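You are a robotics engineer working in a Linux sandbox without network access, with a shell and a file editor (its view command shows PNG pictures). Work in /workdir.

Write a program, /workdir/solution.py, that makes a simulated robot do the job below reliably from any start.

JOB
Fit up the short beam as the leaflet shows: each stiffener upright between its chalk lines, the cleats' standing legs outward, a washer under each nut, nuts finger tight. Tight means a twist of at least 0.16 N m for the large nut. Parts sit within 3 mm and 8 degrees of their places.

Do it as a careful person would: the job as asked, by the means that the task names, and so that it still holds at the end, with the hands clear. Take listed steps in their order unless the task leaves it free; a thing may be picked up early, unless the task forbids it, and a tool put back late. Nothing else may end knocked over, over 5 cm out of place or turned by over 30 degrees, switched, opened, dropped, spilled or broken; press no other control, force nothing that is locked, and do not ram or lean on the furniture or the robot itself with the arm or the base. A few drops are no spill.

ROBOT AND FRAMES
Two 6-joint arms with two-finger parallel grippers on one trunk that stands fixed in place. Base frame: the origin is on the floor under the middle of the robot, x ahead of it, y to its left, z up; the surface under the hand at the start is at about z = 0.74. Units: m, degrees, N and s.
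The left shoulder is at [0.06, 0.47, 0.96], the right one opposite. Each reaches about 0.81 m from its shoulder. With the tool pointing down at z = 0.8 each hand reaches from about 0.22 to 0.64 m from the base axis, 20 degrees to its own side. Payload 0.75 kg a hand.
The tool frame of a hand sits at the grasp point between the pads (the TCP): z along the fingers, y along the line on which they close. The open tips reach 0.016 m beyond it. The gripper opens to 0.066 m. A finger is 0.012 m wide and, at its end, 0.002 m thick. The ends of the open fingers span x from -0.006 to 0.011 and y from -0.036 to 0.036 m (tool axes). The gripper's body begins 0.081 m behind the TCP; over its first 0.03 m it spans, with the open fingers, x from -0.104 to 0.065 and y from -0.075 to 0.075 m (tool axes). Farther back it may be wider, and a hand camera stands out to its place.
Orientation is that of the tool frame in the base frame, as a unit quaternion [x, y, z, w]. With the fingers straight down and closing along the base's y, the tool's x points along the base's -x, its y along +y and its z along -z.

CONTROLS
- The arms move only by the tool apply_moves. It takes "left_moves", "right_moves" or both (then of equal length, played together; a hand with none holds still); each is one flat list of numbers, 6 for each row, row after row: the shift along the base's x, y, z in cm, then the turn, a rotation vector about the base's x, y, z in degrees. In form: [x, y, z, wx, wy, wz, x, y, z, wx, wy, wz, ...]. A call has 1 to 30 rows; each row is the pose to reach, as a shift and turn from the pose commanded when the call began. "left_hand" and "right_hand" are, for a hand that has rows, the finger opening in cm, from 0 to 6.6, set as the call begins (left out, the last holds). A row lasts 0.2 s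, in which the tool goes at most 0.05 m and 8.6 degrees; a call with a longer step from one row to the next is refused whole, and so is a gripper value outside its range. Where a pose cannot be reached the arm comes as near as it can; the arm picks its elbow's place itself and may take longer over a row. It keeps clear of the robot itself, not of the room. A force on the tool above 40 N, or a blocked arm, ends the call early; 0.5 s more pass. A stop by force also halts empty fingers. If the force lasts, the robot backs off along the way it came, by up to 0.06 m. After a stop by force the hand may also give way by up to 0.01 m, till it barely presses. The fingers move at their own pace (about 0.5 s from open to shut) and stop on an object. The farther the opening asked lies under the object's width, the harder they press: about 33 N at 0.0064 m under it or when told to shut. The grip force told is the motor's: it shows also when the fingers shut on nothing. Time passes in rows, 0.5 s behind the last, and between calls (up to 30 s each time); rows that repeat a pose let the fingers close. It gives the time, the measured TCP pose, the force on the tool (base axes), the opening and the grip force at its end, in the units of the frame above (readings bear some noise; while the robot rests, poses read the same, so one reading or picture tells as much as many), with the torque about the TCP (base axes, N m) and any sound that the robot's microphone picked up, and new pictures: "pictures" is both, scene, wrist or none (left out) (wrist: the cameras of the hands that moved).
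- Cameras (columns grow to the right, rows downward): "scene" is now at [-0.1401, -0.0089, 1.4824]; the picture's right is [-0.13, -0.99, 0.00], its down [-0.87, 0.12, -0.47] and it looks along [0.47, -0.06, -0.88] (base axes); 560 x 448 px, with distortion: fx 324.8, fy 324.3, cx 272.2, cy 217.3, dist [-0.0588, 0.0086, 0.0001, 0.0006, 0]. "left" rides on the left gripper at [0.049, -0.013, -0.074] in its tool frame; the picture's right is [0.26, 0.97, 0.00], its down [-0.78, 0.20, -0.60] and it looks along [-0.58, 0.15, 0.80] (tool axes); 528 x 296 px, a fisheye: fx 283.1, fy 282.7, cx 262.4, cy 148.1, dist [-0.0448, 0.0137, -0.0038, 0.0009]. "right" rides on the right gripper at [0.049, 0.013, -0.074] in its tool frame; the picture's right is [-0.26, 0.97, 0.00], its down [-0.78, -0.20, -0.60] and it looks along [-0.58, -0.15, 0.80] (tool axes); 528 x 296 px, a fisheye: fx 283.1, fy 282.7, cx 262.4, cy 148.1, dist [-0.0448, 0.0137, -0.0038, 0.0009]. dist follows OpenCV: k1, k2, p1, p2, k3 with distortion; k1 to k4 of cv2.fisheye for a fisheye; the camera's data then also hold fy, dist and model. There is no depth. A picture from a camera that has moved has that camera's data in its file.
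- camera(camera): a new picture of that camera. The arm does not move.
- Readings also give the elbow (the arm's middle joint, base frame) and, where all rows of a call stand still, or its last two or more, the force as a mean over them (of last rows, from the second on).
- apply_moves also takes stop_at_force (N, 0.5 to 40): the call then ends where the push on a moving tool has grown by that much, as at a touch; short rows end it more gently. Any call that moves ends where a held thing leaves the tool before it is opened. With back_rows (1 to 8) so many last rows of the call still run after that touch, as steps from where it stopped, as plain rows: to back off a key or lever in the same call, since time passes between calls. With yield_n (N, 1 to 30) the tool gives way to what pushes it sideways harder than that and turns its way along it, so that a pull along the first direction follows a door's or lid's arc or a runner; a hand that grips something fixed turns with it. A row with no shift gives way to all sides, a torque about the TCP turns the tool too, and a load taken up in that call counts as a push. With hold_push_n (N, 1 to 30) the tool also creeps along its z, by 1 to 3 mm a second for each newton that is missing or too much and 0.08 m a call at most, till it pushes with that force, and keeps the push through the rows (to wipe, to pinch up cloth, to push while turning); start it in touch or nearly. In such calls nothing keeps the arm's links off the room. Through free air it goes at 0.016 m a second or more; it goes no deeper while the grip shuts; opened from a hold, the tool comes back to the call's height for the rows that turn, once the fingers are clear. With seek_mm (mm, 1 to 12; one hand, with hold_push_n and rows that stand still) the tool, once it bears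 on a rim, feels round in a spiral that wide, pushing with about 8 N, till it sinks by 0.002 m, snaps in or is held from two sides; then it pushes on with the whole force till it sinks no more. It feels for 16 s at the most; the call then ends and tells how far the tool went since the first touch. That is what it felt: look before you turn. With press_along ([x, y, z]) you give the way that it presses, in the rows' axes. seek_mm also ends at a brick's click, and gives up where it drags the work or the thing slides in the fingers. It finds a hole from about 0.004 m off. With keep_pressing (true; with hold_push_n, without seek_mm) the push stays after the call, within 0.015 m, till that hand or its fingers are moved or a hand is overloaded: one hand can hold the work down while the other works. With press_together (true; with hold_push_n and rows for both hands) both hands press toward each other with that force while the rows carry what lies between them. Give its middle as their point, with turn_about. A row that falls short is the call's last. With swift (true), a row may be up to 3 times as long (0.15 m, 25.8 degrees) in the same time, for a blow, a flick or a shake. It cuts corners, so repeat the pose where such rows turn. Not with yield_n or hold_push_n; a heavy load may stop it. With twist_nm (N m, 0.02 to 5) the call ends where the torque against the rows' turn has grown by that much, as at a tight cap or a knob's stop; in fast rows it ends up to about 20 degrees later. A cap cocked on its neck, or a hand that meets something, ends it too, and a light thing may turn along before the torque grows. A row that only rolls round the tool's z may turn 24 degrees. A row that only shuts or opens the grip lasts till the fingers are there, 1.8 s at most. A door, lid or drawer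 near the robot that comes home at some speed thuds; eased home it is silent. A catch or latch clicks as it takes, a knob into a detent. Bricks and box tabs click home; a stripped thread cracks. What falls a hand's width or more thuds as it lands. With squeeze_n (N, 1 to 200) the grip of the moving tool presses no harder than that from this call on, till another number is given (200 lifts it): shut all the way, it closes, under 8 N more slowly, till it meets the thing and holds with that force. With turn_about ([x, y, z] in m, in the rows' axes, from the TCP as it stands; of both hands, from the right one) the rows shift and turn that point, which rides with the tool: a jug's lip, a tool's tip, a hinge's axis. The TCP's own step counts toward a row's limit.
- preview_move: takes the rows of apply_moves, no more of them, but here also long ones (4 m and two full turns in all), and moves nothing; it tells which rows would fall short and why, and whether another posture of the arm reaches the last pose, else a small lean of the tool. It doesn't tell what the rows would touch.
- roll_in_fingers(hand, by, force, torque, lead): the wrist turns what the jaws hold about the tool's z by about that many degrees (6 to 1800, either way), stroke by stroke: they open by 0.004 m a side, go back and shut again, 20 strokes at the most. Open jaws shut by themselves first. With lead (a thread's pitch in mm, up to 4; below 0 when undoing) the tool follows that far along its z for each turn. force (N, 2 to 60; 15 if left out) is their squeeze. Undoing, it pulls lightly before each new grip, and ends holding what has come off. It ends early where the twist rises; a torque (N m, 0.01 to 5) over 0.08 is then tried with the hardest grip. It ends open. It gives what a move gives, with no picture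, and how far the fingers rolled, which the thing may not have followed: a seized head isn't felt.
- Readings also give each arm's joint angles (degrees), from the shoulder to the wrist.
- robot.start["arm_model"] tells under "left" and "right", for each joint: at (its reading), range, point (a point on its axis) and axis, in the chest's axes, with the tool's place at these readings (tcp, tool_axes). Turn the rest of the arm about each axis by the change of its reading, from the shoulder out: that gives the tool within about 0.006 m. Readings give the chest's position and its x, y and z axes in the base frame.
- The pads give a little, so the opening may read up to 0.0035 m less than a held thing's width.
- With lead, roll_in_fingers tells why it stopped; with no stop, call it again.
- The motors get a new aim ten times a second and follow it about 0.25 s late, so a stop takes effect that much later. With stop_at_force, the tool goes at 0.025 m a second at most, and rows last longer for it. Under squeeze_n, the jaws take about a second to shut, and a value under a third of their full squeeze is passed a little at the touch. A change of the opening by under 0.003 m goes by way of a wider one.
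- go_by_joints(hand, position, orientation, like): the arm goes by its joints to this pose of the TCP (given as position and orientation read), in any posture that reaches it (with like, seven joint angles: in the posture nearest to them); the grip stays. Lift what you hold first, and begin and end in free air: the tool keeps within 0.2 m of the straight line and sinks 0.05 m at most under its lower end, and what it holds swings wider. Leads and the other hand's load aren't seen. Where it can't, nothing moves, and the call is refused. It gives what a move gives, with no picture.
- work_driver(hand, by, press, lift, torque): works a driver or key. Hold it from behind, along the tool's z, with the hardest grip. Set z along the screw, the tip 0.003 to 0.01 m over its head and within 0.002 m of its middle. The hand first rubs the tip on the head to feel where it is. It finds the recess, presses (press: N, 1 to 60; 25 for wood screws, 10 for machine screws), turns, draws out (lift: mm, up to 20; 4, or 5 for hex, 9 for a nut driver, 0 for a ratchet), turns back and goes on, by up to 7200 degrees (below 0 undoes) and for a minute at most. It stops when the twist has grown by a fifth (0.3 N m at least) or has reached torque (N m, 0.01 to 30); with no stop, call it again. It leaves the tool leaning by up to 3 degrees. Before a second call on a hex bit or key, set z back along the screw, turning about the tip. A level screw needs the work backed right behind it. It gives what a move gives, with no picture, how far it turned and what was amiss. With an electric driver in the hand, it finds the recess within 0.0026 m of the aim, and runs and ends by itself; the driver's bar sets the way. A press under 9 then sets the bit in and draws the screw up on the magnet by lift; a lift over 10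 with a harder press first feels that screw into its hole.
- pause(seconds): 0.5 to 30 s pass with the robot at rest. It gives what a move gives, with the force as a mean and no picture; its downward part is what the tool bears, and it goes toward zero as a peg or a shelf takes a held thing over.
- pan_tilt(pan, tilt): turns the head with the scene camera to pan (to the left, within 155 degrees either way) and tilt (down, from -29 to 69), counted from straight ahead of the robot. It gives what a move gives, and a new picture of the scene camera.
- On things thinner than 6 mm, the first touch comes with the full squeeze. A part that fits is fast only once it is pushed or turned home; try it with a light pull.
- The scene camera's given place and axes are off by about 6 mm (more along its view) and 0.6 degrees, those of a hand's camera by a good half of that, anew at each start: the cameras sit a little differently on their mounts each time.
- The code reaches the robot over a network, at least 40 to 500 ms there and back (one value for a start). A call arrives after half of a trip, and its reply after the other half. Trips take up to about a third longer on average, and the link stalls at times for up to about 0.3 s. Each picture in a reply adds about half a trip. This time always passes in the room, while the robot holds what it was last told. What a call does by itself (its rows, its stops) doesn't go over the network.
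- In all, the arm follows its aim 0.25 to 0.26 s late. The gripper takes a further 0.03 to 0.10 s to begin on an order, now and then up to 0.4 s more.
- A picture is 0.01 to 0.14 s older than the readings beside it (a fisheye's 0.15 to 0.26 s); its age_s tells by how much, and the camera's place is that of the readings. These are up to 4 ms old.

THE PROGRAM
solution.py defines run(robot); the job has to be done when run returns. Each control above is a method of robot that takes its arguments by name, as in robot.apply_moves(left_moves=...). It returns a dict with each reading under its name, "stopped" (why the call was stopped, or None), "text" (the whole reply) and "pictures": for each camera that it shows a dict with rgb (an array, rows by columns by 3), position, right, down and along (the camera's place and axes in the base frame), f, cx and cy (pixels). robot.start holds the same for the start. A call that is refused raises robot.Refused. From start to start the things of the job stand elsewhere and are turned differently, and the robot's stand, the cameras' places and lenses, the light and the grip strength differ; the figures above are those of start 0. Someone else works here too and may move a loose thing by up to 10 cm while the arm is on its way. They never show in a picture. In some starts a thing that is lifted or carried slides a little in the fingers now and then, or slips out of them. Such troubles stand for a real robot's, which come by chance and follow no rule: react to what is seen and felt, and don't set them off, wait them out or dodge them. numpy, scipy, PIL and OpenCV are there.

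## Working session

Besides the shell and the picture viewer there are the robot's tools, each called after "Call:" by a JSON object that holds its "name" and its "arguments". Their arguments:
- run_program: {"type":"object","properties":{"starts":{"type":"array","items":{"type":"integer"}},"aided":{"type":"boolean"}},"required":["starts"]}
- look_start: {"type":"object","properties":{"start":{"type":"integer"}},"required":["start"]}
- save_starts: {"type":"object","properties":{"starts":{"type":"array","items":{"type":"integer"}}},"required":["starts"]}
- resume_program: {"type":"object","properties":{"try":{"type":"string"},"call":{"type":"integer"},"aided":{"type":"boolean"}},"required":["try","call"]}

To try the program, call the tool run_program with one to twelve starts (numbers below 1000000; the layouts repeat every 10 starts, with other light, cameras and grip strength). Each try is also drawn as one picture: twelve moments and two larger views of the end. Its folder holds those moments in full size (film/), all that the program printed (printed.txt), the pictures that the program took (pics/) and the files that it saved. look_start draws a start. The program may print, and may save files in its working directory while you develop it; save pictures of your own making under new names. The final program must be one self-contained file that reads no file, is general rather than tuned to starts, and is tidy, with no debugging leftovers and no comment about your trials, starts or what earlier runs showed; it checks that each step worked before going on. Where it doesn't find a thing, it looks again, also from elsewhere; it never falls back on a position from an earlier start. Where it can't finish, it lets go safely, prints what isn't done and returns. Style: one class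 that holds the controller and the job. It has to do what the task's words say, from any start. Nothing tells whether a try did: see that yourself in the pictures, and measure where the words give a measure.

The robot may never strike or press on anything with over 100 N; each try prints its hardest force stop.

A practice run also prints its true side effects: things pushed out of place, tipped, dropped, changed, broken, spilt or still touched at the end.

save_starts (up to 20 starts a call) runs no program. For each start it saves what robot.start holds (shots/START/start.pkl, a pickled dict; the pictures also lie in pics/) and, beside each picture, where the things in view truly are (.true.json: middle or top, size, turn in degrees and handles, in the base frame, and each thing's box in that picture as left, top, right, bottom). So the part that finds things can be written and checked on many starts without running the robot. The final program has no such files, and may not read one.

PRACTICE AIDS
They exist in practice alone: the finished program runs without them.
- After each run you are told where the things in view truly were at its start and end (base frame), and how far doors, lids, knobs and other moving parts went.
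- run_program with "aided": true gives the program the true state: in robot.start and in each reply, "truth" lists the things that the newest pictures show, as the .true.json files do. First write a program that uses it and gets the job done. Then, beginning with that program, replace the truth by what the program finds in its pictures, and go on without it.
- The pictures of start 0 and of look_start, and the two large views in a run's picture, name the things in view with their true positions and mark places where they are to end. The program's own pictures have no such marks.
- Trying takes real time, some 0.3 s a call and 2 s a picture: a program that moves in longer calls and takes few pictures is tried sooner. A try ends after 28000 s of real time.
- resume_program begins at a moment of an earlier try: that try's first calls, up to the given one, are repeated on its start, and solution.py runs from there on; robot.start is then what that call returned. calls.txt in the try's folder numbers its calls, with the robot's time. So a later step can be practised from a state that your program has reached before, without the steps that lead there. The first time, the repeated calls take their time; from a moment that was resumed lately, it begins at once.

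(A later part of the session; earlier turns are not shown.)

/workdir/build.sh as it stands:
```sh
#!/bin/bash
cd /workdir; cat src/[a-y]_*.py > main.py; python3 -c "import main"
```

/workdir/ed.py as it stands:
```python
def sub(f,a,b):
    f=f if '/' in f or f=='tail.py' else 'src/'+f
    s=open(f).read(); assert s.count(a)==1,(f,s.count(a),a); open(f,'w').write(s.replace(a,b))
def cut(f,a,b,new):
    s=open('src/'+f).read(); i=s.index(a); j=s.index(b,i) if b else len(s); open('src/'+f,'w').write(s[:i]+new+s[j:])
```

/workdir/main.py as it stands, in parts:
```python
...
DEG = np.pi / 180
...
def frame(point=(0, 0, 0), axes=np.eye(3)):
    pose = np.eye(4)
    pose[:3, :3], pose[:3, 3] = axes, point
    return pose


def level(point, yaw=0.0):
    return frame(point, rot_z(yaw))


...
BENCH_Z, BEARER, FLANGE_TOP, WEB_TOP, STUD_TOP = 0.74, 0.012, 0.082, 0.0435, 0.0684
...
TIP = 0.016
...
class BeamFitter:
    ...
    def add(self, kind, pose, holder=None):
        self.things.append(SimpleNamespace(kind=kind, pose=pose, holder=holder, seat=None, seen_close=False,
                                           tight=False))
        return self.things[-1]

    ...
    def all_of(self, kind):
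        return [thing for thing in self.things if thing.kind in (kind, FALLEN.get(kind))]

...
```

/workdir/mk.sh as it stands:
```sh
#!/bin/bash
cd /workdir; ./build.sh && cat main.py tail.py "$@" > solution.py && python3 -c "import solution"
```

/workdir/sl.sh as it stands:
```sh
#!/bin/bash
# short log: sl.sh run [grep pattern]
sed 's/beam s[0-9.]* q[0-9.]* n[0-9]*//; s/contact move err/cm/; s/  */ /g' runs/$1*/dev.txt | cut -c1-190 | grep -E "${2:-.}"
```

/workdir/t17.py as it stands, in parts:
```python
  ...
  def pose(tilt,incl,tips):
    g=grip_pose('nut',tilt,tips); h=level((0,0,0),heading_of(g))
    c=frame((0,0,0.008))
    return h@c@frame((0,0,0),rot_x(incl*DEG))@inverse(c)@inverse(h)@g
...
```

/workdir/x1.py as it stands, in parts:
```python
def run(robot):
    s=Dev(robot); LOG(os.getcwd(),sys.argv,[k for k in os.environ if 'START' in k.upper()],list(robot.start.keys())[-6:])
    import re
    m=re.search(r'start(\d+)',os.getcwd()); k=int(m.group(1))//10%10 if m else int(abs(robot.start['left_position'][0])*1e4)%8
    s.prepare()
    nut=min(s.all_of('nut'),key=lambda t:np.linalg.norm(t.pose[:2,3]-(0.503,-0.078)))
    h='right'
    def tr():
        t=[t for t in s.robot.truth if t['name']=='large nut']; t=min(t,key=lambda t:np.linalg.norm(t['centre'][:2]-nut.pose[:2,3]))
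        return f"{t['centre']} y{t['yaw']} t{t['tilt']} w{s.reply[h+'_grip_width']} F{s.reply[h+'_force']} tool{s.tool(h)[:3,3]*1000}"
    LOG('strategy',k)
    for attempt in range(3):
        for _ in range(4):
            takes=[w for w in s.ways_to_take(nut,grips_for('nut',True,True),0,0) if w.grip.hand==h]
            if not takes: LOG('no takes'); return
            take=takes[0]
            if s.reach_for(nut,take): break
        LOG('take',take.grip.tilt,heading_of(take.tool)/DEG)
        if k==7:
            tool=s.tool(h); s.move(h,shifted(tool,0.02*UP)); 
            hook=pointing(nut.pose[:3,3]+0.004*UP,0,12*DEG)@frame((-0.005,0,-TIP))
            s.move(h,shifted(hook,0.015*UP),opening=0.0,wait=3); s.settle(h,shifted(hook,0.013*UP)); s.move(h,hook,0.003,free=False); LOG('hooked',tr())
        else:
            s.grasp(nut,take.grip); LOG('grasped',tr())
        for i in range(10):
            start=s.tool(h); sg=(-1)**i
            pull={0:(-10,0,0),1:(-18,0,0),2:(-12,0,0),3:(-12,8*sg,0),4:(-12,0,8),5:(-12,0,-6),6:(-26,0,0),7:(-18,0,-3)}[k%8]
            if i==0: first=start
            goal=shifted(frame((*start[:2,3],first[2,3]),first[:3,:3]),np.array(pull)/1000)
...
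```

Call:
{"name": "run_program", "arguments": {"starts": [107,117,127,137,147,157,167,177], "aided": true}}

```text
start 107: the program ran to its end; ended at 97 s after 31 calls; force stops 0; side effects: none; picture: runs/021_start107/film.png
truly, at the start (base frame, m): stiffener plate middle [0.45, 0.295, 0.762], turned -90.0 degrees; end cleat middle [0.706, 0.299, 0.765], turned 25.0 degrees; stiffener plate middle [0.45, -0.395, 0.762], turned -90.0 degrees; end cleat middle [0.699, -0.393, 0.765], turned 112.0 degrees; thick washer middle [0.42, 0.136, 0.758], turned -90.0 degrees; thick washer middle [0.42, 0.082, 0.758], turned -90.0 degrees; thick washer middle [0.42, 0.028, 0.758], turned -90.0 degrees; thick washer middle [0.42, -0.026, 0.758], turned -90.0 degrees; large nut middle [0.474, -0.004, 0.746], turned 156.0 degrees; large nut middle [0.377, -0.107, 0.746], turned 18.0 degrees; large nut middle [0.503, -0.078, 0.747], turned 44.0 degrees; large nut middle [0.539, -0.298, 0.746], turned 44.0 degrees
truly, at the end (base frame, m): stiffener plate middle [0.45, 0.295, 0.762], turned -90.0 degrees; end cleat middle [0.706, 0.299, 0.765], turned 25.0 degrees; stiffener plate middle [0.45, -0.395, 0.762], turned -90.0 degrees; end cleat middle [0.699, -0.393, 0.765], turned 112.0 degrees; thick washer middle [0.42, 0.136, 0.758], turned -90.0 degrees; thick washer middle [0.42, 0.082, 0.758], turned -90.0 degrees; thick washer middle [0.42, 0.028, 0.758], turned -90.0 degrees; thick washer middle [0.42, -0.026, 0.758], turned -90.0 degrees; large nut middle [0.454, -0.005, 0.746], turned 156.0 degrees; large nut middle [0.377, -0.107, 0.746], turned 18.0 degrees; large nut middle [0.503, -0.078, 0.747], turned 44.0 degrees; large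 nut middle [0.539, -0.298, 0.746], turned 44.0 degrees

start 117: the program ran to its end; ended at 98 s after 27 calls; force stops 0; side effects: none; picture: runs/021_start117/film.png
truly, at the start (base frame, m): stiffener plate middle [0.45, 0.295, 0.762], turned -90.0 degrees; end cleat middle [0.706, 0.299, 0.765], turned 25.0 degrees; stiffener plate middle [0.45, -0.395, 0.762], turned -90.0 degrees; end cleat middle [0.699, -0.393, 0.765], turned 112.0 degrees; thick washer middle [0.42, 0.136, 0.758], turned -90.0 degrees; thick washer middle [0.42, 0.082, 0.758], turned -90.0 degrees; thick washer middle [0.42, 0.028, 0.758], turned -90.0 degrees; thick washer middle [0.42, -0.026, 0.758], turned -90.0 degrees; large nut middle [0.474, -0.004, 0.746], turned 156.0 degrees; large nut middle [0.377, -0.107, 0.746], turned 18.0 degrees; large nut middle [0.503, -0.078, 0.747], turned 44.0 degrees; large nut middle [0.539, -0.298, 0.746], turned 44.0 degrees
truly, at the end (base frame, m): stiffener plate middle [0.45, 0.295, 0.762], turned -90.0 degrees; end cleat middle [0.706, 0.299, 0.765], turned 25.0 degrees; stiffener plate middle [0.45, -0.395, 0.762], turned -90.0 degrees; end cleat middle [0.699, -0.393, 0.765], turned 112.0 degrees; thick washer middle [0.42, 0.136, 0.758], turned -90.0 degrees; thick washer middle [0.42, 0.082, 0.758], turned -90.0 degrees; thick washer middle [0.42, 0.028, 0.758], turned -90.0 degrees; thick washer middle [0.42, -0.026, 0.758], turned -90.0 degrees; large nut middle [0.456, -0.001, 0.746], turned 156.0 degrees; large nut middle [0.377, -0.107, 0.746], turned 18.0 degrees; large nut middle [0.503, -0.078, 0.747], turned 44.0 degrees; large nut middle [0.539, -0.298, 0.746], turned 44.0 degrees

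start 127: the program ran to its end; ended at 98 s after 29 calls; force stops 0; side effects: none; picture: runs/021_start127/film.png
truly, at the start (base frame, m): stiffener plate middle [0.45, 0.295, 0.762], turned -90.0 degrees; end cleat middle [0.706, 0.299, 0.765], turned 25.0 degrees; stiffener plate middle [0.45, -0.395, 0.762], turned -90.0 degrees; end cleat middle [0.699, -0.393, 0.765], turned 112.0 degrees; thick washer middle [0.42, 0.136, 0.758], turned -90.0 degrees; thick washer middle [0.42, 0.082, 0.758], turned -90.0 degrees; thick washer middle [0.42, 0.028, 0.758], turned -90.0 degrees; thick washer middle [0.42, -0.026, 0.758], turned -90.0 degrees; large nut middle [0.474, -0.004, 0.746], turned 156.0 degrees; large nut middle [0.377, -0.107, 0.746], turned 18.0 degrees; large nut middle [0.503, -0.078, 0.747], turned 44.0 degrees; large nut middle [0.539, -0.298, 0.746], turned 44.0 degrees
truly, at the end (base frame, m): stiffener plate middle [0.45, 0.295, 0.762], turned -90.0 degrees; end cleat middle [0.706, 0.299, 0.765], turned 25.0 degrees; stiffener plate middle [0.45, -0.395, 0.762], turned -90.0 degrees; end cleat middle [0.699, -0.393, 0.765], turned 112.0 degrees; thick washer middle [0.42, 0.136, 0.758], turned -90.0 degrees; thick washer middle [0.42, 0.082, 0.758], turned -90.0 degrees; thick washer middle [0.42, 0.028, 0.758], turned -90.0 degrees; thick washer middle [0.418, -0.027, 0.758], turned -115.0 degrees; large nut middle [0.454, -0.008, 0.746], turned 141.0 degrees; large nut middle [0.377, -0.107, 0.746], turned 18.0 degrees; large nut middle [0.503, -0.078, 0.747], turned 44.0 degrees

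start 137: the program ran to its end; ended at 86 s after 27 calls; force stops 0; side effects: none; picture: runs/021_start137/film.png
truly, at the start (base frame, m): stiffener plate middle [0.45, 0.295, 0.762], turned -90.0 degrees; end cleat middle [0.706, 0.299, 0.765], turned 25.0 degrees; stiffener plate middle [0.45, -0.395, 0.762], turned -90.0 degrees; end cleat middle [0.699, -0.393, 0.765], turned 112.0 degrees; thick washer middle [0.42, 0.136, 0.758], turned -90.0 degrees; thick washer middle [0.42, 0.082, 0.758], turned -90.0 degrees; thick washer middle [0.42, 0.028, 0.758], turned -90.0 degrees; thick washer middle [0.42, -0.026, 0.758], turned -90.0 degrees; large nut middle [0.474, -0.004, 0.746], turned 156.0 degrees; large nut middle [0.377, -0.107, 0.746], turned 18.0 degrees; large nut middle [0.503, -0.078, 0.747], turned 44.0 degrees; large nut middle [0.539, -0.298, 0.746], turned 44.0 degrees
truly, at the end (base frame, m): stiffener plate middle [0.45, 0.295, 0.762], turned -90.0 degrees; end cleat middle [0.706, 0.299, 0.765], turned 25.0 degrees; stiffener plate middle [0.45, -0.395, 0.762], turned -90.0 degrees; end cleat middle [0.699, -0.393, 0.765], turned 112.0 degrees; thick washer middle [0.42, 0.136, 0.758], turned -90.0 degrees; thick washer middle [0.42, 0.082, 0.758], turned -90.0 degrees; thick washer middle [0.42, 0.028, 0.758], turned -90.0 degrees; thick washer middle [0.42, -0.026, 0.758], turned -90.0 degrees; large nut middle [0.454, -0.005, 0.746], turned 156.0 degrees; large nut middle [0.377, -0.107, 0.746], turned 18.0 degrees; large nut middle [0.503, -0.078, 0.747], turned 44.0 degrees; large nut middle [0.539, -0.298, 0.746], turned 44.0 degrees

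start 147: the program ran to its end; ended at 105 s after 29 calls; force stops 0; side effects: none; picture: runs/021_start147/film.png
truly, at the start (base frame, m): stiffener plate middle [0.45, 0.295, 0.762], turned -90.0 degrees; end cleat middle [0.706, 0.299, 0.765], turned 25.0 degrees; stiffener plate middle [0.45, -0.395, 0.762], turned -90.0 degrees; end cleat middle [0.699, -0.393, 0.765], turned 112.0 degrees; thick washer middle [0.42, 0.136, 0.758], turned -90.0 degrees; thick washer middle [0.42, 0.082, 0.758], turned -90.0 degrees; thick washer middle [0.42, 0.028, 0.758], turned -90.0 degrees; thick washer middle [0.42, -0.026, 0.758], turned -90.0 degrees; large nut middle [0.474, -0.004, 0.746], turned 156.0 degrees; large nut middle [0.377, -0.107, 0.746], turned 18.0 degrees; large nut middle [0.503, -0.078, 0.747], turned 44.0 degrees; large nut middle [0.539, -0.298, 0.746], turned 44.0 degrees
truly, at the end (base frame, m): stiffener plate middle [0.45, 0.295, 0.762], turned -90.0 degrees; end cleat middle [0.706, 0.299, 0.765], turned 25.0 degrees; stiffener plate middle [0.45, -0.395, 0.762], turned -90.0 degrees; end cleat middle [0.699, -0.393, 0.765], turned 112.0 degrees; thick washer middle [0.42, 0.136, 0.758], turned -90.0 degrees; thick washer middle [0.42, 0.082, 0.758], turned -90.0 degrees; thick washer middle [0.42, 0.028, 0.758], turned -90.0 degrees; thick washer middle [0.42, -0.026, 0.758], turned -90.0 degrees; large nut middle [0.45, -0.001, 0.75], turned 152.0 degrees; large nut middle [0.377, -0.107, 0.746], turned 18.0 degrees; large nut middle [0.503, -0.078, 0.747], turned 44.0 degrees; large nut middle [0.539, -0.298, 0.746], turned 44.0 degrees

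start 157: the program ran to its end; ended at 99 s after 31 calls; force stops 0; side effects: none; picture: runs/021_start157/film.png
truly, at the start (base frame, m): stiffener plate middle [0.45, 0.295, 0.762], turned -90.0 degrees; end cleat middle [0.706, 0.299, 0.765], turned 25.0 degrees; stiffener plate middle [0.45, -0.395, 0.762], turned -90.0 degrees; end cleat middle [0.699, -0.393, 0.765], turned 112.0 degrees; thick washer middle [0.42, 0.136, 0.758], turned -90.0 degrees; thick washer middle [0.42, 0.082, 0.758], turned -90.0 degrees; thick washer middle [0.42, 0.028, 0.758], turned -90.0 degrees; thick washer middle [0.42, -0.026, 0.758], turned -90.0 degrees; large nut middle [0.474, -0.004, 0.746], turned 156.0 degrees; large nut middle [0.377, -0.107, 0.746], turned 18.0 degrees; large nut middle [0.503, -0.078, 0.747], turned 44.0 degrees; large nut middle [0.539, -0.298, 0.746], turned 44.0 degrees
truly, at the end (base frame, m): stiffener plate middle [0.45, 0.295, 0.762], turned -90.0 degrees; end cleat middle [0.706, 0.299, 0.765], turned 25.0 degrees; stiffener plate middle [0.45, -0.395, 0.762], turned -90.0 degrees; end cleat middle [0.699, -0.393, 0.765], turned 112.0 degrees; thick washer middle [0.42, 0.136, 0.758], turned -90.0 degrees; thick washer middle [0.42, 0.082, 0.758], turned -90.0 degrees; thick washer middle [0.42, 0.03, 0.758], turned -90.0 degrees; thick washer middle [0.42, -0.026, 0.758], turned -90.0 degrees; large nut middle [0.452, -0.003, 0.746], turned 156.0 degrees; large nut middle [0.377, -0.107, 0.746], turned 18.0 degrees; large nut middle [0.503, -0.078, 0.747], turned 44.0 degrees; large nut middle [0.539, -0.298, 0.746], turned 44.0 degrees

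start 167: the program ran to its end; ended at 103 s after 29 calls; force stops 0; side effects: none; picture: runs/021_start167/film.png
truly, at the start (base frame, m): stiffener plate middle [0.45, 0.295, 0.762], turned -90.0 degrees; end cleat middle [0.706, 0.299, 0.765], turned 25.0 degrees; stiffener plate middle [0.45, -0.395, 0.762], turned -90.0 degrees; end cleat middle [0.699, -0.393, 0.765], turned 112.0 degrees; thick washer middle [0.42, 0.136, 0.758], turned -90.0 degrees; thick washer middle [0.42, 0.082, 0.758], turned -90.0 degrees; thick washer middle [0.42, 0.028, 0.758], turned -90.0 degrees; thick washer middle [0.42, -0.026, 0.758], turned -90.0 degrees; large nut middle [0.474, -0.004, 0.746], turned 156.0 degrees; large nut middle [0.377, -0.107, 0.746], turned 18.0 degrees; large nut middle [0.503, -0.078, 0.747], turned 44.0 degrees; large nut middle [0.539, -0.298, 0.746], turned 44.0 degrees
truly, at the end (base frame, m): stiffener plate middle [0.45, 0.295, 0.762], turned -90.0 degrees; end cleat middle [0.706, 0.299, 0.765], turned 25.0 degrees; stiffener plate middle [0.45, -0.395, 0.762], turned -90.0 degrees; end cleat middle [0.699, -0.393, 0.765], turned 112.0 degrees; thick washer middle [0.42, 0.136, 0.758], turned -90.0 degrees; thick washer middle [0.42, 0.082, 0.758], turned -90.0 degrees; thick washer middle [0.419, 0.029, 0.758], turned -88.0 degrees; thick washer middle [0.42, -0.026, 0.758], turned -90.0 degrees; large nut middle [0.452, -0.003, 0.746], turned 156.0 degrees; large nut middle [0.377, -0.107, 0.746], turned 18.0 degrees; large nut middle [0.503, -0.078, 0.747], turned 44.0 degrees; large nut middle [0.539, -0.298, 0.746], turned 44.0 degrees

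start 177: the program ran to its end; ended at 183 s after 67 calls; force stops 0; side effects: none; picture: runs/021_start177/film.png
truly, at the start (base frame, m): stiffener plate middle [0.45, 0.295, 0.762], turned -90.0 degrees; end cleat middle [0.706, 0.299, 0.765], turned 25.0 degrees; stiffener plate middle [0.45, -0.395, 0.762], turned -90.0 degrees; end cleat middle [0.699, -0.393, 0.765], turned 112.0 degrees; thick washer middle [0.42, 0.136, 0.758], turned -90.0 degrees; thick washer middle [0.42, 0.082, 0.758], turned -90.0 degrees; thick washer middle [0.42, 0.028, 0.758], turned -90.0 degrees; thick washer middle [0.42, -0.026, 0.758], turned -90.0 degrees; large nut middle [0.474, -0.004, 0.746], turned 156.0 degrees; large nut middle [0.377, -0.107, 0.746], turned 18.0 degrees; large nut middle [0.503, -0.078, 0.747], turned 44.0 degrees; large nut middle [0.539, -0.298, 0.746], turned 44.0 degrees
truly, at the end (base frame, m): stiffener plate middle [0.45, 0.295, 0.762], turned -90.0 degrees; end cleat middle [0.706, 0.299, 0.765], turned 25.0 degrees; stiffener plate middle [0.45, -0.395, 0.762], turned -90.0 degrees; end cleat middle [0.699, -0.393, 0.765], turned 112.0 degrees; thick washer middle [0.42, 0.136, 0.758], turned -90.0 degrees; thick washer middle [0.42, 0.082, 0.758], turned -90.0 degrees; thick washer middle [0.42, 0.028, 0.758], turned -90.0 degrees; thick washer middle [0.42, -0.026, 0.758], turned -90.0 degrees; large nut middle [0.474, -0.004, 0.746], turned 156.0 degrees; large nut middle [0.377, -0.107, 0.746], turned 18.0 degrees; large nut middle [0.503, -0.078, 0.747], turned 43.0 degrees; large nut middle [0.539, -0.298, 0.746], turned 44.0 degrees; beam leaflet middle [0.897, -0.095, 0.873], turned -93.0 degrees
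```

```bash
cd /workdir; for r in 107 117 177; do head -1 runs/021_start$r/dev.txt | cut -c1-300; grep strategy runs/021_start$r/dev.txt; done; ./sl.sh 021_start177 | sed -n '5,30p' | cut -c1-150
```

```text
strategy 0
strategy 1
strategy 7
strategy 7
18/77s see True s0.80 q0.59 n52 [-91.1 -28.6 -12.1] y-18 moved [ 0.5 -0.5 -0.1] true [0.503, -0.078] z0.739 y44 t3
19/81s see True s0.83 q0.48 n65 [-90.4 -29.8 -12.8] y-16 moved [ 0.7 -1.1 -0.7] true [0.503, -0.078] z0.739 y44 t3
take 25 -8.24057252868863
28/98s cm [-5.8 5.9 11.6] F [-17.7, -7.8, 18.0] None
hooked [0.503, -0.078, 0.747] y44.0 t3 w0.0001 F[-17.7, -7.8, 18.0] tool[506.2 -76.9 770. ]
29/99s cm [ 0.2 -0.3 1.4] F [5.3, 5.2, -1.8] None
0 pulled [0.503, -0.078, 0.747] y44.0 t4 w0.0001 F[5.3, 5.2, -1.8] tool[488.5 -77.2 768.4]
0 waited [0.503, -0.078, 0.747] y44.0 t4 w0.0001 F[3.3, 1.5, -1.3] tool[487.9 -76.9 770. ]
33/110s see True s0.85 q0.54 n55 [-90.7 -28.4 -12.9] y-16 moved [-0.3 1.4 -0.1] true [0.503, -0.078] z0.739 y44 t4
end [0.503, -0.078, 0.747] y44.0 t4 w0.0398 F[5.1, 5.5, -1.7] tool[479.3 -76.1 811.7]
34/115s see True s0.83 q0.51 n64 [-89.8 -29.1 -13.2] y-16 moved [ 0.9 -0.7 -0.3] true [0.503, -0.078] z0.739 y44 t4
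take 25 -6.424027088412606
45/134s cm [-5.5 5.8 13.1] F [-27.0, -14.7, 18.5] None
hooked [0.503, -0.078, 0.747] y43.0 t3 w0.0 F[-27.0, -14.7, 18.5] tool[507. -76.5 771.4]
46/136s cm [1.6 0.4 1. ] F [5.6, 5.8, -1.9] None
0 pulled [0.503, -0.078, 0.747] y43.0 t4 w0.0 F[5.6, 5.8, -1.9] tool[490.6 -76.2 769.4]
0 waited [0.503, -0.078, 0.747] y43.0 t4 w0.0 F[3.9, 4.9, -1.7] tool[489.4 -76.5 770.1]
50/147s see True s0.81 q0.56 n55 [-90.4 -28.3 -13.3] y-16 moved [-0.5 0.9 -0.1] true [0.503, -0.078] z0.739 y43 t4
end [0.503, -0.078, 0.747] y43.0 t4 w0.04 F[5.1, 5.8, -1.8] tool[480.8 -76.7 810.2]
51/152s see True s0.88 q0.54 n65 [-89.6 -29.1 -13.4] y-16 moved [ 0.8 -0.9 -0.1] true [0.503, -0.078] z0.739 y43 t4
take 25 -6.518992759953752
62/170s cm [-6.4 7.2 12.4] F [-25.1, -13.9, 16.1] None
hooked [0.503, -0.078, 0.747] y43.0 t3 w0.0 F[-25.1, -13.9, 16.1] tool[506.5 -75.1 770.3]
63/172s cm [0.6 1.1 0. ] F [5.2, 5.6, -2.9] None
0 pulled [0.503, -0.078, 0.747] y43.0 t4 w0.0 F[5.2, 5.6, -2.9] tool[489.1 -73.9 767.3]
```

```bash
cd /workdir && python3 - <<'E'
from ed import *
sub('./x1.py',"""    nut=min(s.all_of('nut'),key=lambda t:np.linalg.norm(t.pose[:2,3]-(0.503,-0.078)))
""","""    s.things=[t for t in s.things if t.kind!='nut' or np.linalg.norm(t.pose[:2,3]-(0.503,-0.078))>0.03]
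    nut=s.add('nut',s.beam@level((-0.091,-0.028,-BEARER),-16*DEG))
""")
sub('./x1.py',"0,12*DEG)@frame((-0.005,0,-TIP))","-6*DEG,25*DEG)@frame((-0.005,0,-TIP))")
E
./mk.sh x1.py
```

```text
(no output)
```

Call:
{"name": "run_program", "arguments": {"starts": [107,117,127,137,147,157,167], "aided": true}}

```text
start 107: the program ran to its end; ended at 141 s after 54 calls; force stops 0; side effects: none; picture: runs/022_start107/film.png
truly, at the start (base frame, m): stiffener plate middle [0.45, 0.295, 0.762], turned -90.0 degrees; end cleat middle [0.706, 0.299, 0.765], turned 25.0 degrees; stiffener plate middle [0.45, -0.395, 0.762], turned -90.0 degrees; end cleat middle [0.699, -0.393, 0.765], turned 112.0 degrees; thick washer middle [0.42, 0.136, 0.758], turned -90.0 degrees; thick washer middle [0.42, 0.082, 0.758], turned -90.0 degrees; thick washer middle [0.42, 0.028, 0.758], turned -90.0 degrees; thick washer middle [0.42, -0.026, 0.758], turned -90.0 degrees; large nut middle [0.474, -0.004, 0.746], turned 156.0 degrees; large nut middle [0.377, -0.107, 0.746], turned 18.0 degrees; large nut middle [0.503, -0.078, 0.747], turned 44.0 degrees; large nut middle [0.539, -0.298, 0.746], turned 44.0 degrees
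truly, at the end (base frame, m): stiffener plate middle [0.45, 0.295, 0.762], turned -90.0 degrees; end cleat middle [0.706, 0.299, 0.765], turned 25.0 degrees; stiffener plate middle [0.45, -0.395, 0.762], turned -90.0 degrees; end cleat middle [0.699, -0.393, 0.765], turned 112.0 degrees; thick washer middle [0.42, 0.136, 0.758], turned -90.0 degrees; thick washer middle [0.42, 0.082, 0.758], turned -90.0 degrees; thick washer middle [0.42, 0.028, 0.758], turned -90.0 degrees; thick washer middle [0.42, -0.026, 0.758], turned -90.0 degrees; large nut middle [0.474, -0.004, 0.746], turned 156.0 degrees; large nut middle [0.377, -0.107, 0.746], turned 18.0 degrees; large nut middle [0.476, -0.076, 0.746], turned 36.0 degrees; large nut middle [0.539, -0.298, 0.746], turned 44.0 degrees; beam leaflet middle [0.897, -0.095, 0.873], turned -93.0 degrees

start 117: the program ran to its end; ended at 125 s after 47 calls; force stops 0; side effects: none; picture: runs/022_start117/film.png
truly, at the start (base frame, m): stiffener plate middle [0.45, 0.295, 0.762], turned -90.0 degrees; end cleat middle [0.706, 0.299, 0.765], turned 25.0 degrees; stiffener plate middle [0.45, -0.395, 0.762], turned -90.0 degrees; end cleat middle [0.699, -0.393, 0.765], turned 112.0 degrees; thick washer middle [0.42, 0.136, 0.758], turned -90.0 degrees; thick washer middle [0.42, 0.082, 0.758], turned -90.0 degrees; thick washer middle [0.42, 0.028, 0.758], turned -90.0 degrees; thick washer middle [0.42, -0.026, 0.758], turned -90.0 degrees; large nut middle [0.474, -0.004, 0.746], turned 156.0 degrees; large nut middle [0.377, -0.107, 0.746], turned 18.0 degrees; large nut middle [0.503, -0.078, 0.747], turned 44.0 degrees; large nut middle [0.539, -0.298, 0.746], turned 44.0 degrees
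truly, at the end (base frame, m): stiffener plate middle [0.45, 0.295, 0.762], turned -90.0 degrees; end cleat middle [0.706, 0.299, 0.765], turned 25.0 degrees; stiffener plate middle [0.45, -0.395, 0.762], turned -90.0 degrees; end cleat middle [0.699, -0.393, 0.765], turned 112.0 degrees; thick washer middle [0.42, 0.136, 0.758], turned -90.0 degrees; thick washer middle [0.42, 0.082, 0.758], turned -90.0 degrees; thick washer middle [0.42, 0.028, 0.758], turned -90.0 degrees; thick washer middle [0.42, -0.026, 0.758], turned -90.0 degrees; large nut middle [0.474, -0.004, 0.746], turned 156.0 degrees; large nut middle [0.377, -0.107, 0.746], turned 18.0 degrees; large nut middle [0.503, -0.077, 0.747], turned 38.0 degrees; large nut middle [0.539, -0.298, 0.746], turned 44.0 degrees; beam leaflet middle [0.897, -0.095, 0.873], turned -93.0 degrees

start 127: the program ran to its end; ended at 134 s after 51 calls; force stops 0; side effects: none; picture: runs/022_start127/film.png
truly, at the start (base frame, m): stiffener plate middle [0.45, 0.295, 0.762], turned -90.0 degrees; end cleat middle [0.706, 0.299, 0.765], turned 25.0 degrees; stiffener plate middle [0.45, -0.395, 0.762], turned -90.0 degrees; end cleat middle [0.699, -0.393, 0.765], turned 112.0 degrees; thick washer middle [0.42, 0.136, 0.758], turned -90.0 degrees; thick washer middle [0.42, 0.082, 0.758], turned -90.0 degrees; thick washer middle [0.42, 0.028, 0.758], turned -90.0 degrees; thick washer middle [0.42, -0.026, 0.758], turned -90.0 degrees; large nut middle [0.474, -0.004, 0.746], turned 156.0 degrees; large nut middle [0.377, -0.107, 0.746], turned 18.0 degrees; large nut middle [0.503, -0.078, 0.747], turned 44.0 degrees; large nut middle [0.539, -0.298, 0.746], turned 44.0 degrees
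truly, at the end (base frame, m): stiffener plate middle [0.45, 0.295, 0.762], turned -90.0 degrees; end cleat middle [0.706, 0.299, 0.765], turned 25.0 degrees; stiffener plate middle [0.45, -0.395, 0.762], turned -90.0 degrees; end cleat middle [0.699, -0.393, 0.765], turned 112.0 degrees; thick washer middle [0.42, 0.136, 0.758], turned -90.0 degrees; thick washer middle [0.42, 0.082, 0.758], turned -90.0 degrees; thick washer middle [0.42, 0.028, 0.758], turned -90.0 degrees; thick washer middle [0.42, -0.026, 0.758], turned -90.0 degrees; large nut middle [0.474, -0.004, 0.746], turned 156.0 degrees; large nut middle [0.377, -0.107, 0.746], turned 18.0 degrees; large nut middle [0.503, -0.078, 0.747], turned 38.0 degrees; large nut middle [0.539, -0.298, 0.746], turned 44.0 degrees; beam leaflet middle [0.897, -0.095, 0.873], turned -93.0 degrees

start 137: the program ran to its end; ended at 122 s after 53 calls; force stops 1, the hardest at 49 N; side effects: none; picture: runs/022_start137/film.png
truly, at the start (base frame, m): stiffener plate middle [0.45, 0.295, 0.762], turned -90.0 degrees; end cleat middle [0.706, 0.299, 0.765], turned 25.0 degrees; stiffener plate middle [0.45, -0.395, 0.762], turned -90.0 degrees; end cleat middle [0.699, -0.393, 0.765], turned 112.0 degrees; thick washer middle [0.42, 0.136, 0.758], turned -90.0 degrees; thick washer middle [0.42, 0.082, 0.758], turned -90.0 degrees; thick washer middle [0.42, 0.028, 0.758], turned -90.0 degrees; thick washer middle [0.42, -0.026, 0.758], turned -90.0 degrees; large nut middle [0.474, -0.004, 0.746], turned 156.0 degrees; large nut middle [0.377, -0.107, 0.746], turned 18.0 degrees; large nut middle [0.503, -0.078, 0.747], turned 44.0 degrees; large nut middle [0.539, -0.298,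 0.746], turned 44.0 degrees
truly, at the end (base frame, m): stiffener plate middle [0.45, 0.295, 0.762], turned -90.0 degrees; end cleat middle [0.706, 0.299, 0.765], turned 25.0 degrees; stiffener plate middle [0.45, -0.395, 0.762], turned -90.0 degrees; end cleat middle [0.699, -0.393, 0.765], turned 112.0 degrees; thick washer middle [0.42, 0.136, 0.758], turned -90.0 degrees; thick washer middle [0.42, 0.082, 0.758], turned -90.0 degrees; thick washer middle [0.42, 0.028, 0.758], turned -90.0 degrees; thick washer middle [0.42, -0.026, 0.758], turned -90.0 degrees; large nut middle [0.474, -0.004, 0.746], turned 156.0 degrees; large nut middle [0.377, -0.107, 0.746], turned 18.0 degrees; large nut middle [0.49, -0.083, 0.746], turned 36.0 degrees; large nut middle [0.539, -0.298, 0.746], turned 44.0 degrees; beam leaflet middle [0.897, -0.095, 0.873], turned -93.0 degrees

start 147: the program ran to its end; ended at 111 s after 38 calls; force stops 0; side effects: none; picture: runs/022_start147/film.png
truly, at the start (base frame, m): stiffener plate middle [0.45, 0.295, 0.762], turned -90.0 degrees; end cleat middle [0.706, 0.299, 0.765], turned 25.0 degrees; stiffener plate middle [0.45, -0.395, 0.762], turned -90.0 degrees; end cleat middle [0.699, -0.393, 0.765], turned 112.0 degrees; thick washer middle [0.42, 0.136, 0.758], turned -90.0 degrees; thick washer middle [0.42, 0.082, 0.758], turned -90.0 degrees; thick washer middle [0.42, 0.028, 0.758], turned -90.0 degrees; thick washer middle [0.42, -0.026, 0.758], turned -90.0 degrees; large nut middle [0.474, -0.004, 0.746], turned 156.0 degrees; large nut middle [0.377, -0.107, 0.746], turned 18.0 degrees; large nut middle [0.503, -0.078, 0.747], turned 44.0 degrees; large nut middle [0.539, -0.298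, 0.746], turned 44.0 degrees
truly, at the end (base frame, m): stiffener plate middle [0.45, 0.295, 0.762], turned -90.0 degrees; end cleat middle [0.706, 0.299, 0.765], turned 25.0 degrees; stiffener plate middle [0.45, -0.395, 0.762], turned -90.0 degrees; end cleat middle [0.699, -0.393, 0.765], turned 112.0 degrees; thick washer middle [0.42, 0.136, 0.758], turned -90.0 degrees; thick washer middle [0.42, 0.082, 0.758], turned -90.0 degrees; thick washer middle [0.42, 0.028, 0.758], turned -90.0 degrees; thick washer middle [0.42, -0.026, 0.758], turned -90.0 degrees; large nut middle [0.474, -0.004, 0.746], turned 156.0 degrees; large nut middle [0.377, -0.107, 0.746], turned 18.0 degrees; large nut middle [0.503, -0.078, 0.747], turned 41.0 degrees; large nut middle [0.539, -0.298, 0.746], turned 44.0 degrees; beam leaflet middle [0.897, -0.095, 0.873], turned -93.0 degrees

start 157: the program ran to its end; ended at 119 s after 42 calls; force stops 0; side effects: none; picture: runs/022_start157/film.png
truly, at the start (base frame, m): stiffener plate middle [0.45, 0.295, 0.762], turned -90.0 degrees; end cleat middle [0.706, 0.299, 0.765], turned 25.0 degrees; stiffener plate middle [0.45, -0.395, 0.762], turned -90.0 degrees; end cleat middle [0.699, -0.393, 0.765], turned 112.0 degrees; thick washer middle [0.42, 0.136, 0.758], turned -90.0 degrees; thick washer middle [0.42, 0.082, 0.758], turned -90.0 degrees; thick washer middle [0.42, 0.028, 0.758], turned -90.0 degrees; thick washer middle [0.42, -0.026, 0.758], turned -90.0 degrees; large nut middle [0.474, -0.004, 0.746], turned 156.0 degrees; large nut middle [0.377, -0.107, 0.746], turned 18.0 degrees; large nut middle [0.503, -0.078, 0.747], turned 44.0 degrees; large nut middle [0.539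, -0.298, 0.746], turned 44.0 degrees
truly, at the end (base frame, m): stiffener plate middle [0.45, 0.295, 0.762], turned -90.0 degrees; end cleat middle [0.706, 0.299, 0.765], turned 25.0 degrees; stiffener plate middle [0.45, -0.395, 0.762], turned -90.0 degrees; end cleat middle [0.699, -0.393, 0.765], turned 112.0 degrees; thick washer middle [0.42, 0.136, 0.758], turned -90.0 degrees; thick washer middle [0.42, 0.082, 0.758], turned -90.0 degrees; thick washer middle [0.42, 0.028, 0.758], turned -90.0 degrees; thick washer middle [0.42, -0.026, 0.758], turned -90.0 degrees; large nut middle [0.474, -0.004, 0.746], turned 156.0 degrees; large nut middle [0.377, -0.107, 0.746], turned 18.0 degrees; large nut middle [0.484, -0.077, 0.746], turned 38.0 degrees; large nut middle [0.539, -0.298, 0.746], turned 44.0 degrees; beam leaflet middle [0.897, -0.095, 0.873], turned -93.0 degrees

start 167: the program ran to its end; ended at 115 s after 38 calls; force stops 0; side effects: none; picture: runs/022_start167/film.png
truly, at the start (base frame, m): stiffener plate middle [0.45, 0.295, 0.762], turned -90.0 degrees; end cleat middle [0.706, 0.299, 0.765], turned 25.0 degrees; stiffener plate middle [0.45, -0.395, 0.762], turned -90.0 degrees; end cleat middle [0.699, -0.393, 0.765], turned 112.0 degrees; thick washer middle [0.42, 0.136, 0.758], turned -90.0 degrees; thick washer middle [0.42, 0.082, 0.758], turned -90.0 degrees; thick washer middle [0.42, 0.028, 0.758], turned -90.0 degrees; thick washer middle [0.42, -0.026, 0.758], turned -90.0 degrees; large nut middle [0.474, -0.004, 0.746], turned 156.0 degrees; large nut middle [0.377, -0.107, 0.746], turned 18.0 degrees; large nut middle [0.503, -0.078, 0.747], turned 44.0 degrees; large nut middle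 [0.539, -0.298, 0.746], turned 44.0 degrees
truly, at the end (base frame, m): stiffener plate middle [0.45, 0.295, 0.762], turned -90.0 degrees; end cleat middle [0.706, 0.299, 0.765], turned 25.0 degrees; stiffener plate middle [0.45, -0.395, 0.762], turned -90.0 degrees; end cleat middle [0.699, -0.393, 0.765], turned 112.0 degrees; thick washer middle [0.42, 0.136, 0.758], turned -90.0 degrees; thick washer middle [0.42, 0.082, 0.758], turned -90.0 degrees; thick washer middle [0.42, 0.028, 0.758], turned -90.0 degrees; thick washer middle [0.42, -0.026, 0.758], turned -90.0 degrees; large nut middle [0.474, -0.004, 0.746], turned 156.0 degrees; large nut middle [0.377, -0.107, 0.746], turned 18.0 degrees; large nut middle [0.503, -0.078, 0.747], turned 40.0 degrees; large nut middle [0.539, -0.298, 0.746], turned 44.0 degrees; beam leaflet middle [0.897, -0.095, 0.873], turned -93.0 degrees
```

```bash
cd /workdir && for r in 107 117 137 157 167; do grep -E 'strategy|take|grasped|pulled|waited|^end|FREE|!' runs/022_start$r/dev.txt | sed 's/  */ /g' | cut -c1-120 | head -22; done
```

```text
strategy 0
take 25 -6.3551309849192545
grasped [0.503, -0.078, 0.747] y44.0 t4 w0.0249 F[3.2, 4.0, 0.0] tool[500.9 -79.6 760.7]
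0 pulled [0.503, -0.078, 0.747] y43.0 t4 w0.0108 F[-7.4, -8.4, 0.6] tool[488.8 -77.9 759.5]
0 waited [0.503, -0.078, 0.747] y43.0 t4 w0.0001 F[-1.8, -0.8, -1.7] tool[488. -78.2 760. ]
 !27 stopped in row 1 (right hand): the held thing left the tool; the commanded pose is now the measured one
end [0.503, -0.078, 0.747] y43.0 t4 w0.0402 F[4.7, 4.4, -3.3] tool[469.4 -77.2 790.1]
take 25 -6.448814482904712
grasped [0.503, -0.078, 0.747] y43.0 t4 w0.0256 F[-4.3, -2.9, 2.7] tool[503. -79. 760.1]
0 pulled [0.503, -0.078, 0.747] y41.0 t4 w0.0244 F[14.9, 10.2, -6.4] tool[500.1 -79.2 760.8]
0 waited [0.502, -0.078, 0.747] y37.0 t5 w0.0239 F[9.8, 7.3, -5.7] tool[497.8 -78.6 761.4]
1 pulled [0.501, -0.078, 0.748] y37.0 t7 w0.0231 F[15.5, 12.3, -8.4] tool[495.1 -79.1 762.6]
1 waited [0.494, -0.077, 0.748] y36.0 t8 w0.023 F[3.2, 3.5, -1.6] tool[488.1 -78.2 763.2]
end [0.494, -0.078, 0.746] y36.0 t0 w0.0401 F[3.9, 4.9, -3.6] tool[470.7 -74.9 801.9]
take 15 4.984288024228944
grasped [0.495, -0.077, 0.747] y36.0 t0 w0.0231 F[-4.4, -4.6, 1.4] tool[498.9 -78.2 759.6]
0 pulled [0.486, -0.076, 0.748] y35.0 t1 w0.0231 F[5.0, 5.6, -2.1] tool[490.3 -77.5 761.3]
0 waited [0.486, -0.076, 0.749] y35.0 t1 w0.0231 F[3.1, 4.4, -2.4] tool[489.5 -77.4 762.1]
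1 pulled [0.477, -0.076, 0.748] y36.0 t0 w0.0231 F[4.7, 6.1, -2.4] tool[481.1 -76.7 760.8]
1 waited [0.477, -0.076, 0.749] y36.0 t0 w0.023 F[2.9, 1.4, -2.5] tool[480.2 -76.9 761.6]
end [0.476, -0.076, 0.746] y36.0 t0 w0.0402 F[4.4, 5.1, -1.2] tool[470.4 -78.3 803.5]
FREE
strategy 1
take 25 -6.46185660824711
grasped [0.503, -0.078, 0.747] y44.0 t3 w0.0251 F[-8.8, -7.7, 5.9] tool[501.2 -79.8 760.7]
 !23 stopped in row 5 (right hand): the held thing left the tool; the commanded pose is now the measured one
0 pulled [0.503, -0.078, 0.747] y42.0 t4 w0.0 F[-3.1, -4.0, -0.2] tool[484.8 -79. 762. ]
end [0.503, -0.078, 0.747] y42.0 t4 w0.0401 F[4.3, 4.5, -2.2] tool[469. -77.7 793.2]
take 25 -7.219307058085671
grasped [0.503, -0.078, 0.747] y42.0 t4 w0.0251 F[-3.1, -4.2, 0.3] tool[501.6 -79. 762.2]
 !34 stopped in row 5 (right hand): the held thing left the tool; the commanded pose is now the measured one
0 pulled [0.503, -0.078, 0.747] y40.0 t4 w0.0001 F[-3.9, -4.3, 0.1] tool[485.3 -79.4 766. ]
end [0.503, -0.078, 0.747] y40.0 t4 w0.0401 F[4.4, 5.4, -1.5] tool[469.3 -77.3 798.9]
take 25 -9.153807334745277
grasped [0.503, -0.077, 0.747] y39.0 t4 w0.0247 F[-9.2, -7.7, 3.4] tool[501.3 -78.2 762.5]
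 !44 stopped in row 5 (right hand): the held thing left the tool; the commanded pose is now the measured one
0 pulled [0.503, -0.077, 0.747] y38.0 t4 w0.0003 F[-3.7, -3.4, 1.3] tool[485.3 -76.1 767.3]
end [0.503, -0.077, 0.747] y38.0 t4 w0.0398 F[2.8, 3.1, -2.4] tool[467.8 -75.3 800.9]
strategy 3
take 25 -6.405785910272692
grasped [0.503, -0.078, 0.747] y44.0 t3 w0.0252 F[-8.8, -7.9, 5.3] tool[504. -80.9 759.8]
0 pulled [0.503, -0.078, 0.747] y42.0 t4 w0.0245 F[13.3, 6.7, -6.3] tool[500.9 -80.8 760.1]
 !24 stopped in row 3 (right hand): the held thing left the tool; the commanded pose is now the measured one
1 pulled [0.503, -0.078, 0.747] y42.0 t4 w0.0 F[-4.1, -4.0, 0.8] tool[487. -86.4 762.3]
end [0.503, -0.078, 0.747] y42.0 t4 w0.0399 F[3.6, 4.7, -1.6] tool[469.1 -84.2 794.6]
take 25 -7.276817631949371
grasped [0.503, -0.078, 0.747] y41.0 t4 w0.025 F[0.9, 0.2, 0.1] tool[502.9 -80. 758.9]
0 pulled [0.503, -0.077, 0.747] y39.0 t4 w0.0245 F[14.1, 6.1, -7.6] tool[501.1 -79.4 759. ]
 !37 stopped in row 3 (right hand): the held thing left the tool; the commanded pose is now the measured one
1 pulled [0.503, -0.077, 0.747] y38.0 t5 w0.0 F[-1.7, -3.7, 1.1] tool[487.9 -84.6 761.4]
 !39 stopped in row 1 (right hand): the force on the tool passed its limit at 49 N (the readings are from after the
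end [0.503, -0.076, 0.747] y35.0 t4 w0.0307 F[4.4, 4.2, -2.3] tool[469.2 -95.4 789.2]
take 25 3.117876328002875
grasped [0.503, -0.076, 0.747] y35.0 t4 w0.0229 F[-4.9, -4.0, 1.0] tool[504.6 -79. 759.5]
0 pulled [0.503, -0.076, 0.747] y35.0 t4 w0.0229 F[18.8, 9.9, -12.7] tool[503.7 -79. 759.5]
1 pulled [0.502, -0.077, 0.747] y37.0 t7 w0.0232 F[18.9, 17.8, -11.5] tool[497.4 -81.1 763.5]
2 pulled [0.501, -0.077, 0.748] y36.0 t8 w0.0228 F[4.1, -5.0, 0.7] tool[497. -80.5 764.1]
3 pulled [0.49, -0.082, 0.748] y37.0 t5 w0.0228 F[4.2, 3.9, -1.9] tool[485.5 -85.6 763.7]
end [0.49, -0.083, 0.746] y36.0 t0 w0.04 F[4.0, 5.2, -2.2] tool[468.1 -86.9 803.8]
strategy 5
take 25 -6.3744752429456915
grasped [0.503, -0.078, 0.747] y44.0 t4 w0.0254 F[-6.8, -5.1, 2.9] tool[502.4 -80.8 760.2]
0 pulled [0.503, -0.078, 0.747] y42.0 t4 w0.0244 F[13.7, 10.3, -4.6] tool[499.5 -81. 760.6]
0 waited [0.502, -0.078, 0.747] y39.0 t5 w0.024 F[10.6, 6.4, -4.6] tool[497.8 -80.6 761. ]
1 pulled [0.502, -0.078, 0.747] y38.0 t5 w0.0018 F[-6.8, -6.6, 2.4] tool[485.9 -81. 757.7]
1 waited [0.502, -0.078, 0.747] y38.0 t5 w0.0 F[2.4, 1.8, -1.6] tool[484.4 -80.4 757.4]
 !27 stopped in row 1 (right hand): the held thing left the tool; the commanded pose is now the measured one
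end [0.502, -0.078, 0.747] y38.0 t5 w0.0401 F[3.4, 4.5, -2.7] tool[467.5 -81.3 790.5]
take 25 6.400174481618479
grasped [0.502, -0.078, 0.747] y38.0 t5 w0.0228 F[-5.9, -3.8, 3.5] tool[501.9 -80.5 761.5]
0 pulled [0.502, -0.078, 0.747] y39.0 t6 w0.0234 F[21.0, 15.0, -9.9] tool[500.8 -81.4 761.9]
0 waited [0.493, -0.077, 0.748] y39.0 t7 w0.0228 F[2.6, 3.3, -2.1] tool[492.2 -80.1 763. ]
1 pulled [0.486, -0.077, 0.748] y38.0 t5 w0.0228 F[4.3, 4.6, 3.1] tool[485. -79.6 762.2]
1 waited [0.485, -0.077, 0.748] y38.0 t5 w0.0228 F[3.3, 1.7, 2.7] tool[483.7 -79.9 762.2]
end [0.484, -0.077, 0.746] y38.0 t0 w0.0403 F[4.3, 4.6, -2.7] tool[467.5 -82.1 800.9]
FREE
strategy 6
take 25 -6.3872563104268
grasped [0.503, -0.078, 0.747] y44.0 t4 w0.0246 F[-2.8, -3.0, 3.6] tool[500.4 -81. 760.5]
 !25 stopped in row 6 (right hand): the held thing left the tool; the commanded pose is now the measured one
0 pulled [0.503, -0.078, 0.747] y43.0 t4 w0.0001 F[-3.7, -4.8, 1.3] tool[484. -79.6 764.1]
end [0.503, -0.078, 0.747] y43.0 t4 w0.0401 F[3.9, 4.7, -1.3] tool[467.7 -80.5 792.8]
take 25 -6.754643866007059
grasped [0.503, -0.078, 0.747] y42.0 t4 w0.0252 F[-9.6, -8.0, 4.0] tool[502.2 -80.4 759.6]
 !35 stopped in row 6 (right hand): the held thing left the tool; the commanded pose is now the measured one
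0 pulled [0.503, -0.078, 0.747] y40.0 t4 w0.0 F[-3.2, -5.0, 0.9] tool[483.1 -79.6 763.3]
end [0.503, -0.078, 0.747] y40.0 t4 w0.04 F[2.4, 2.4, -2.4] tool[468.8 -81.2 794.7]
no takes
```

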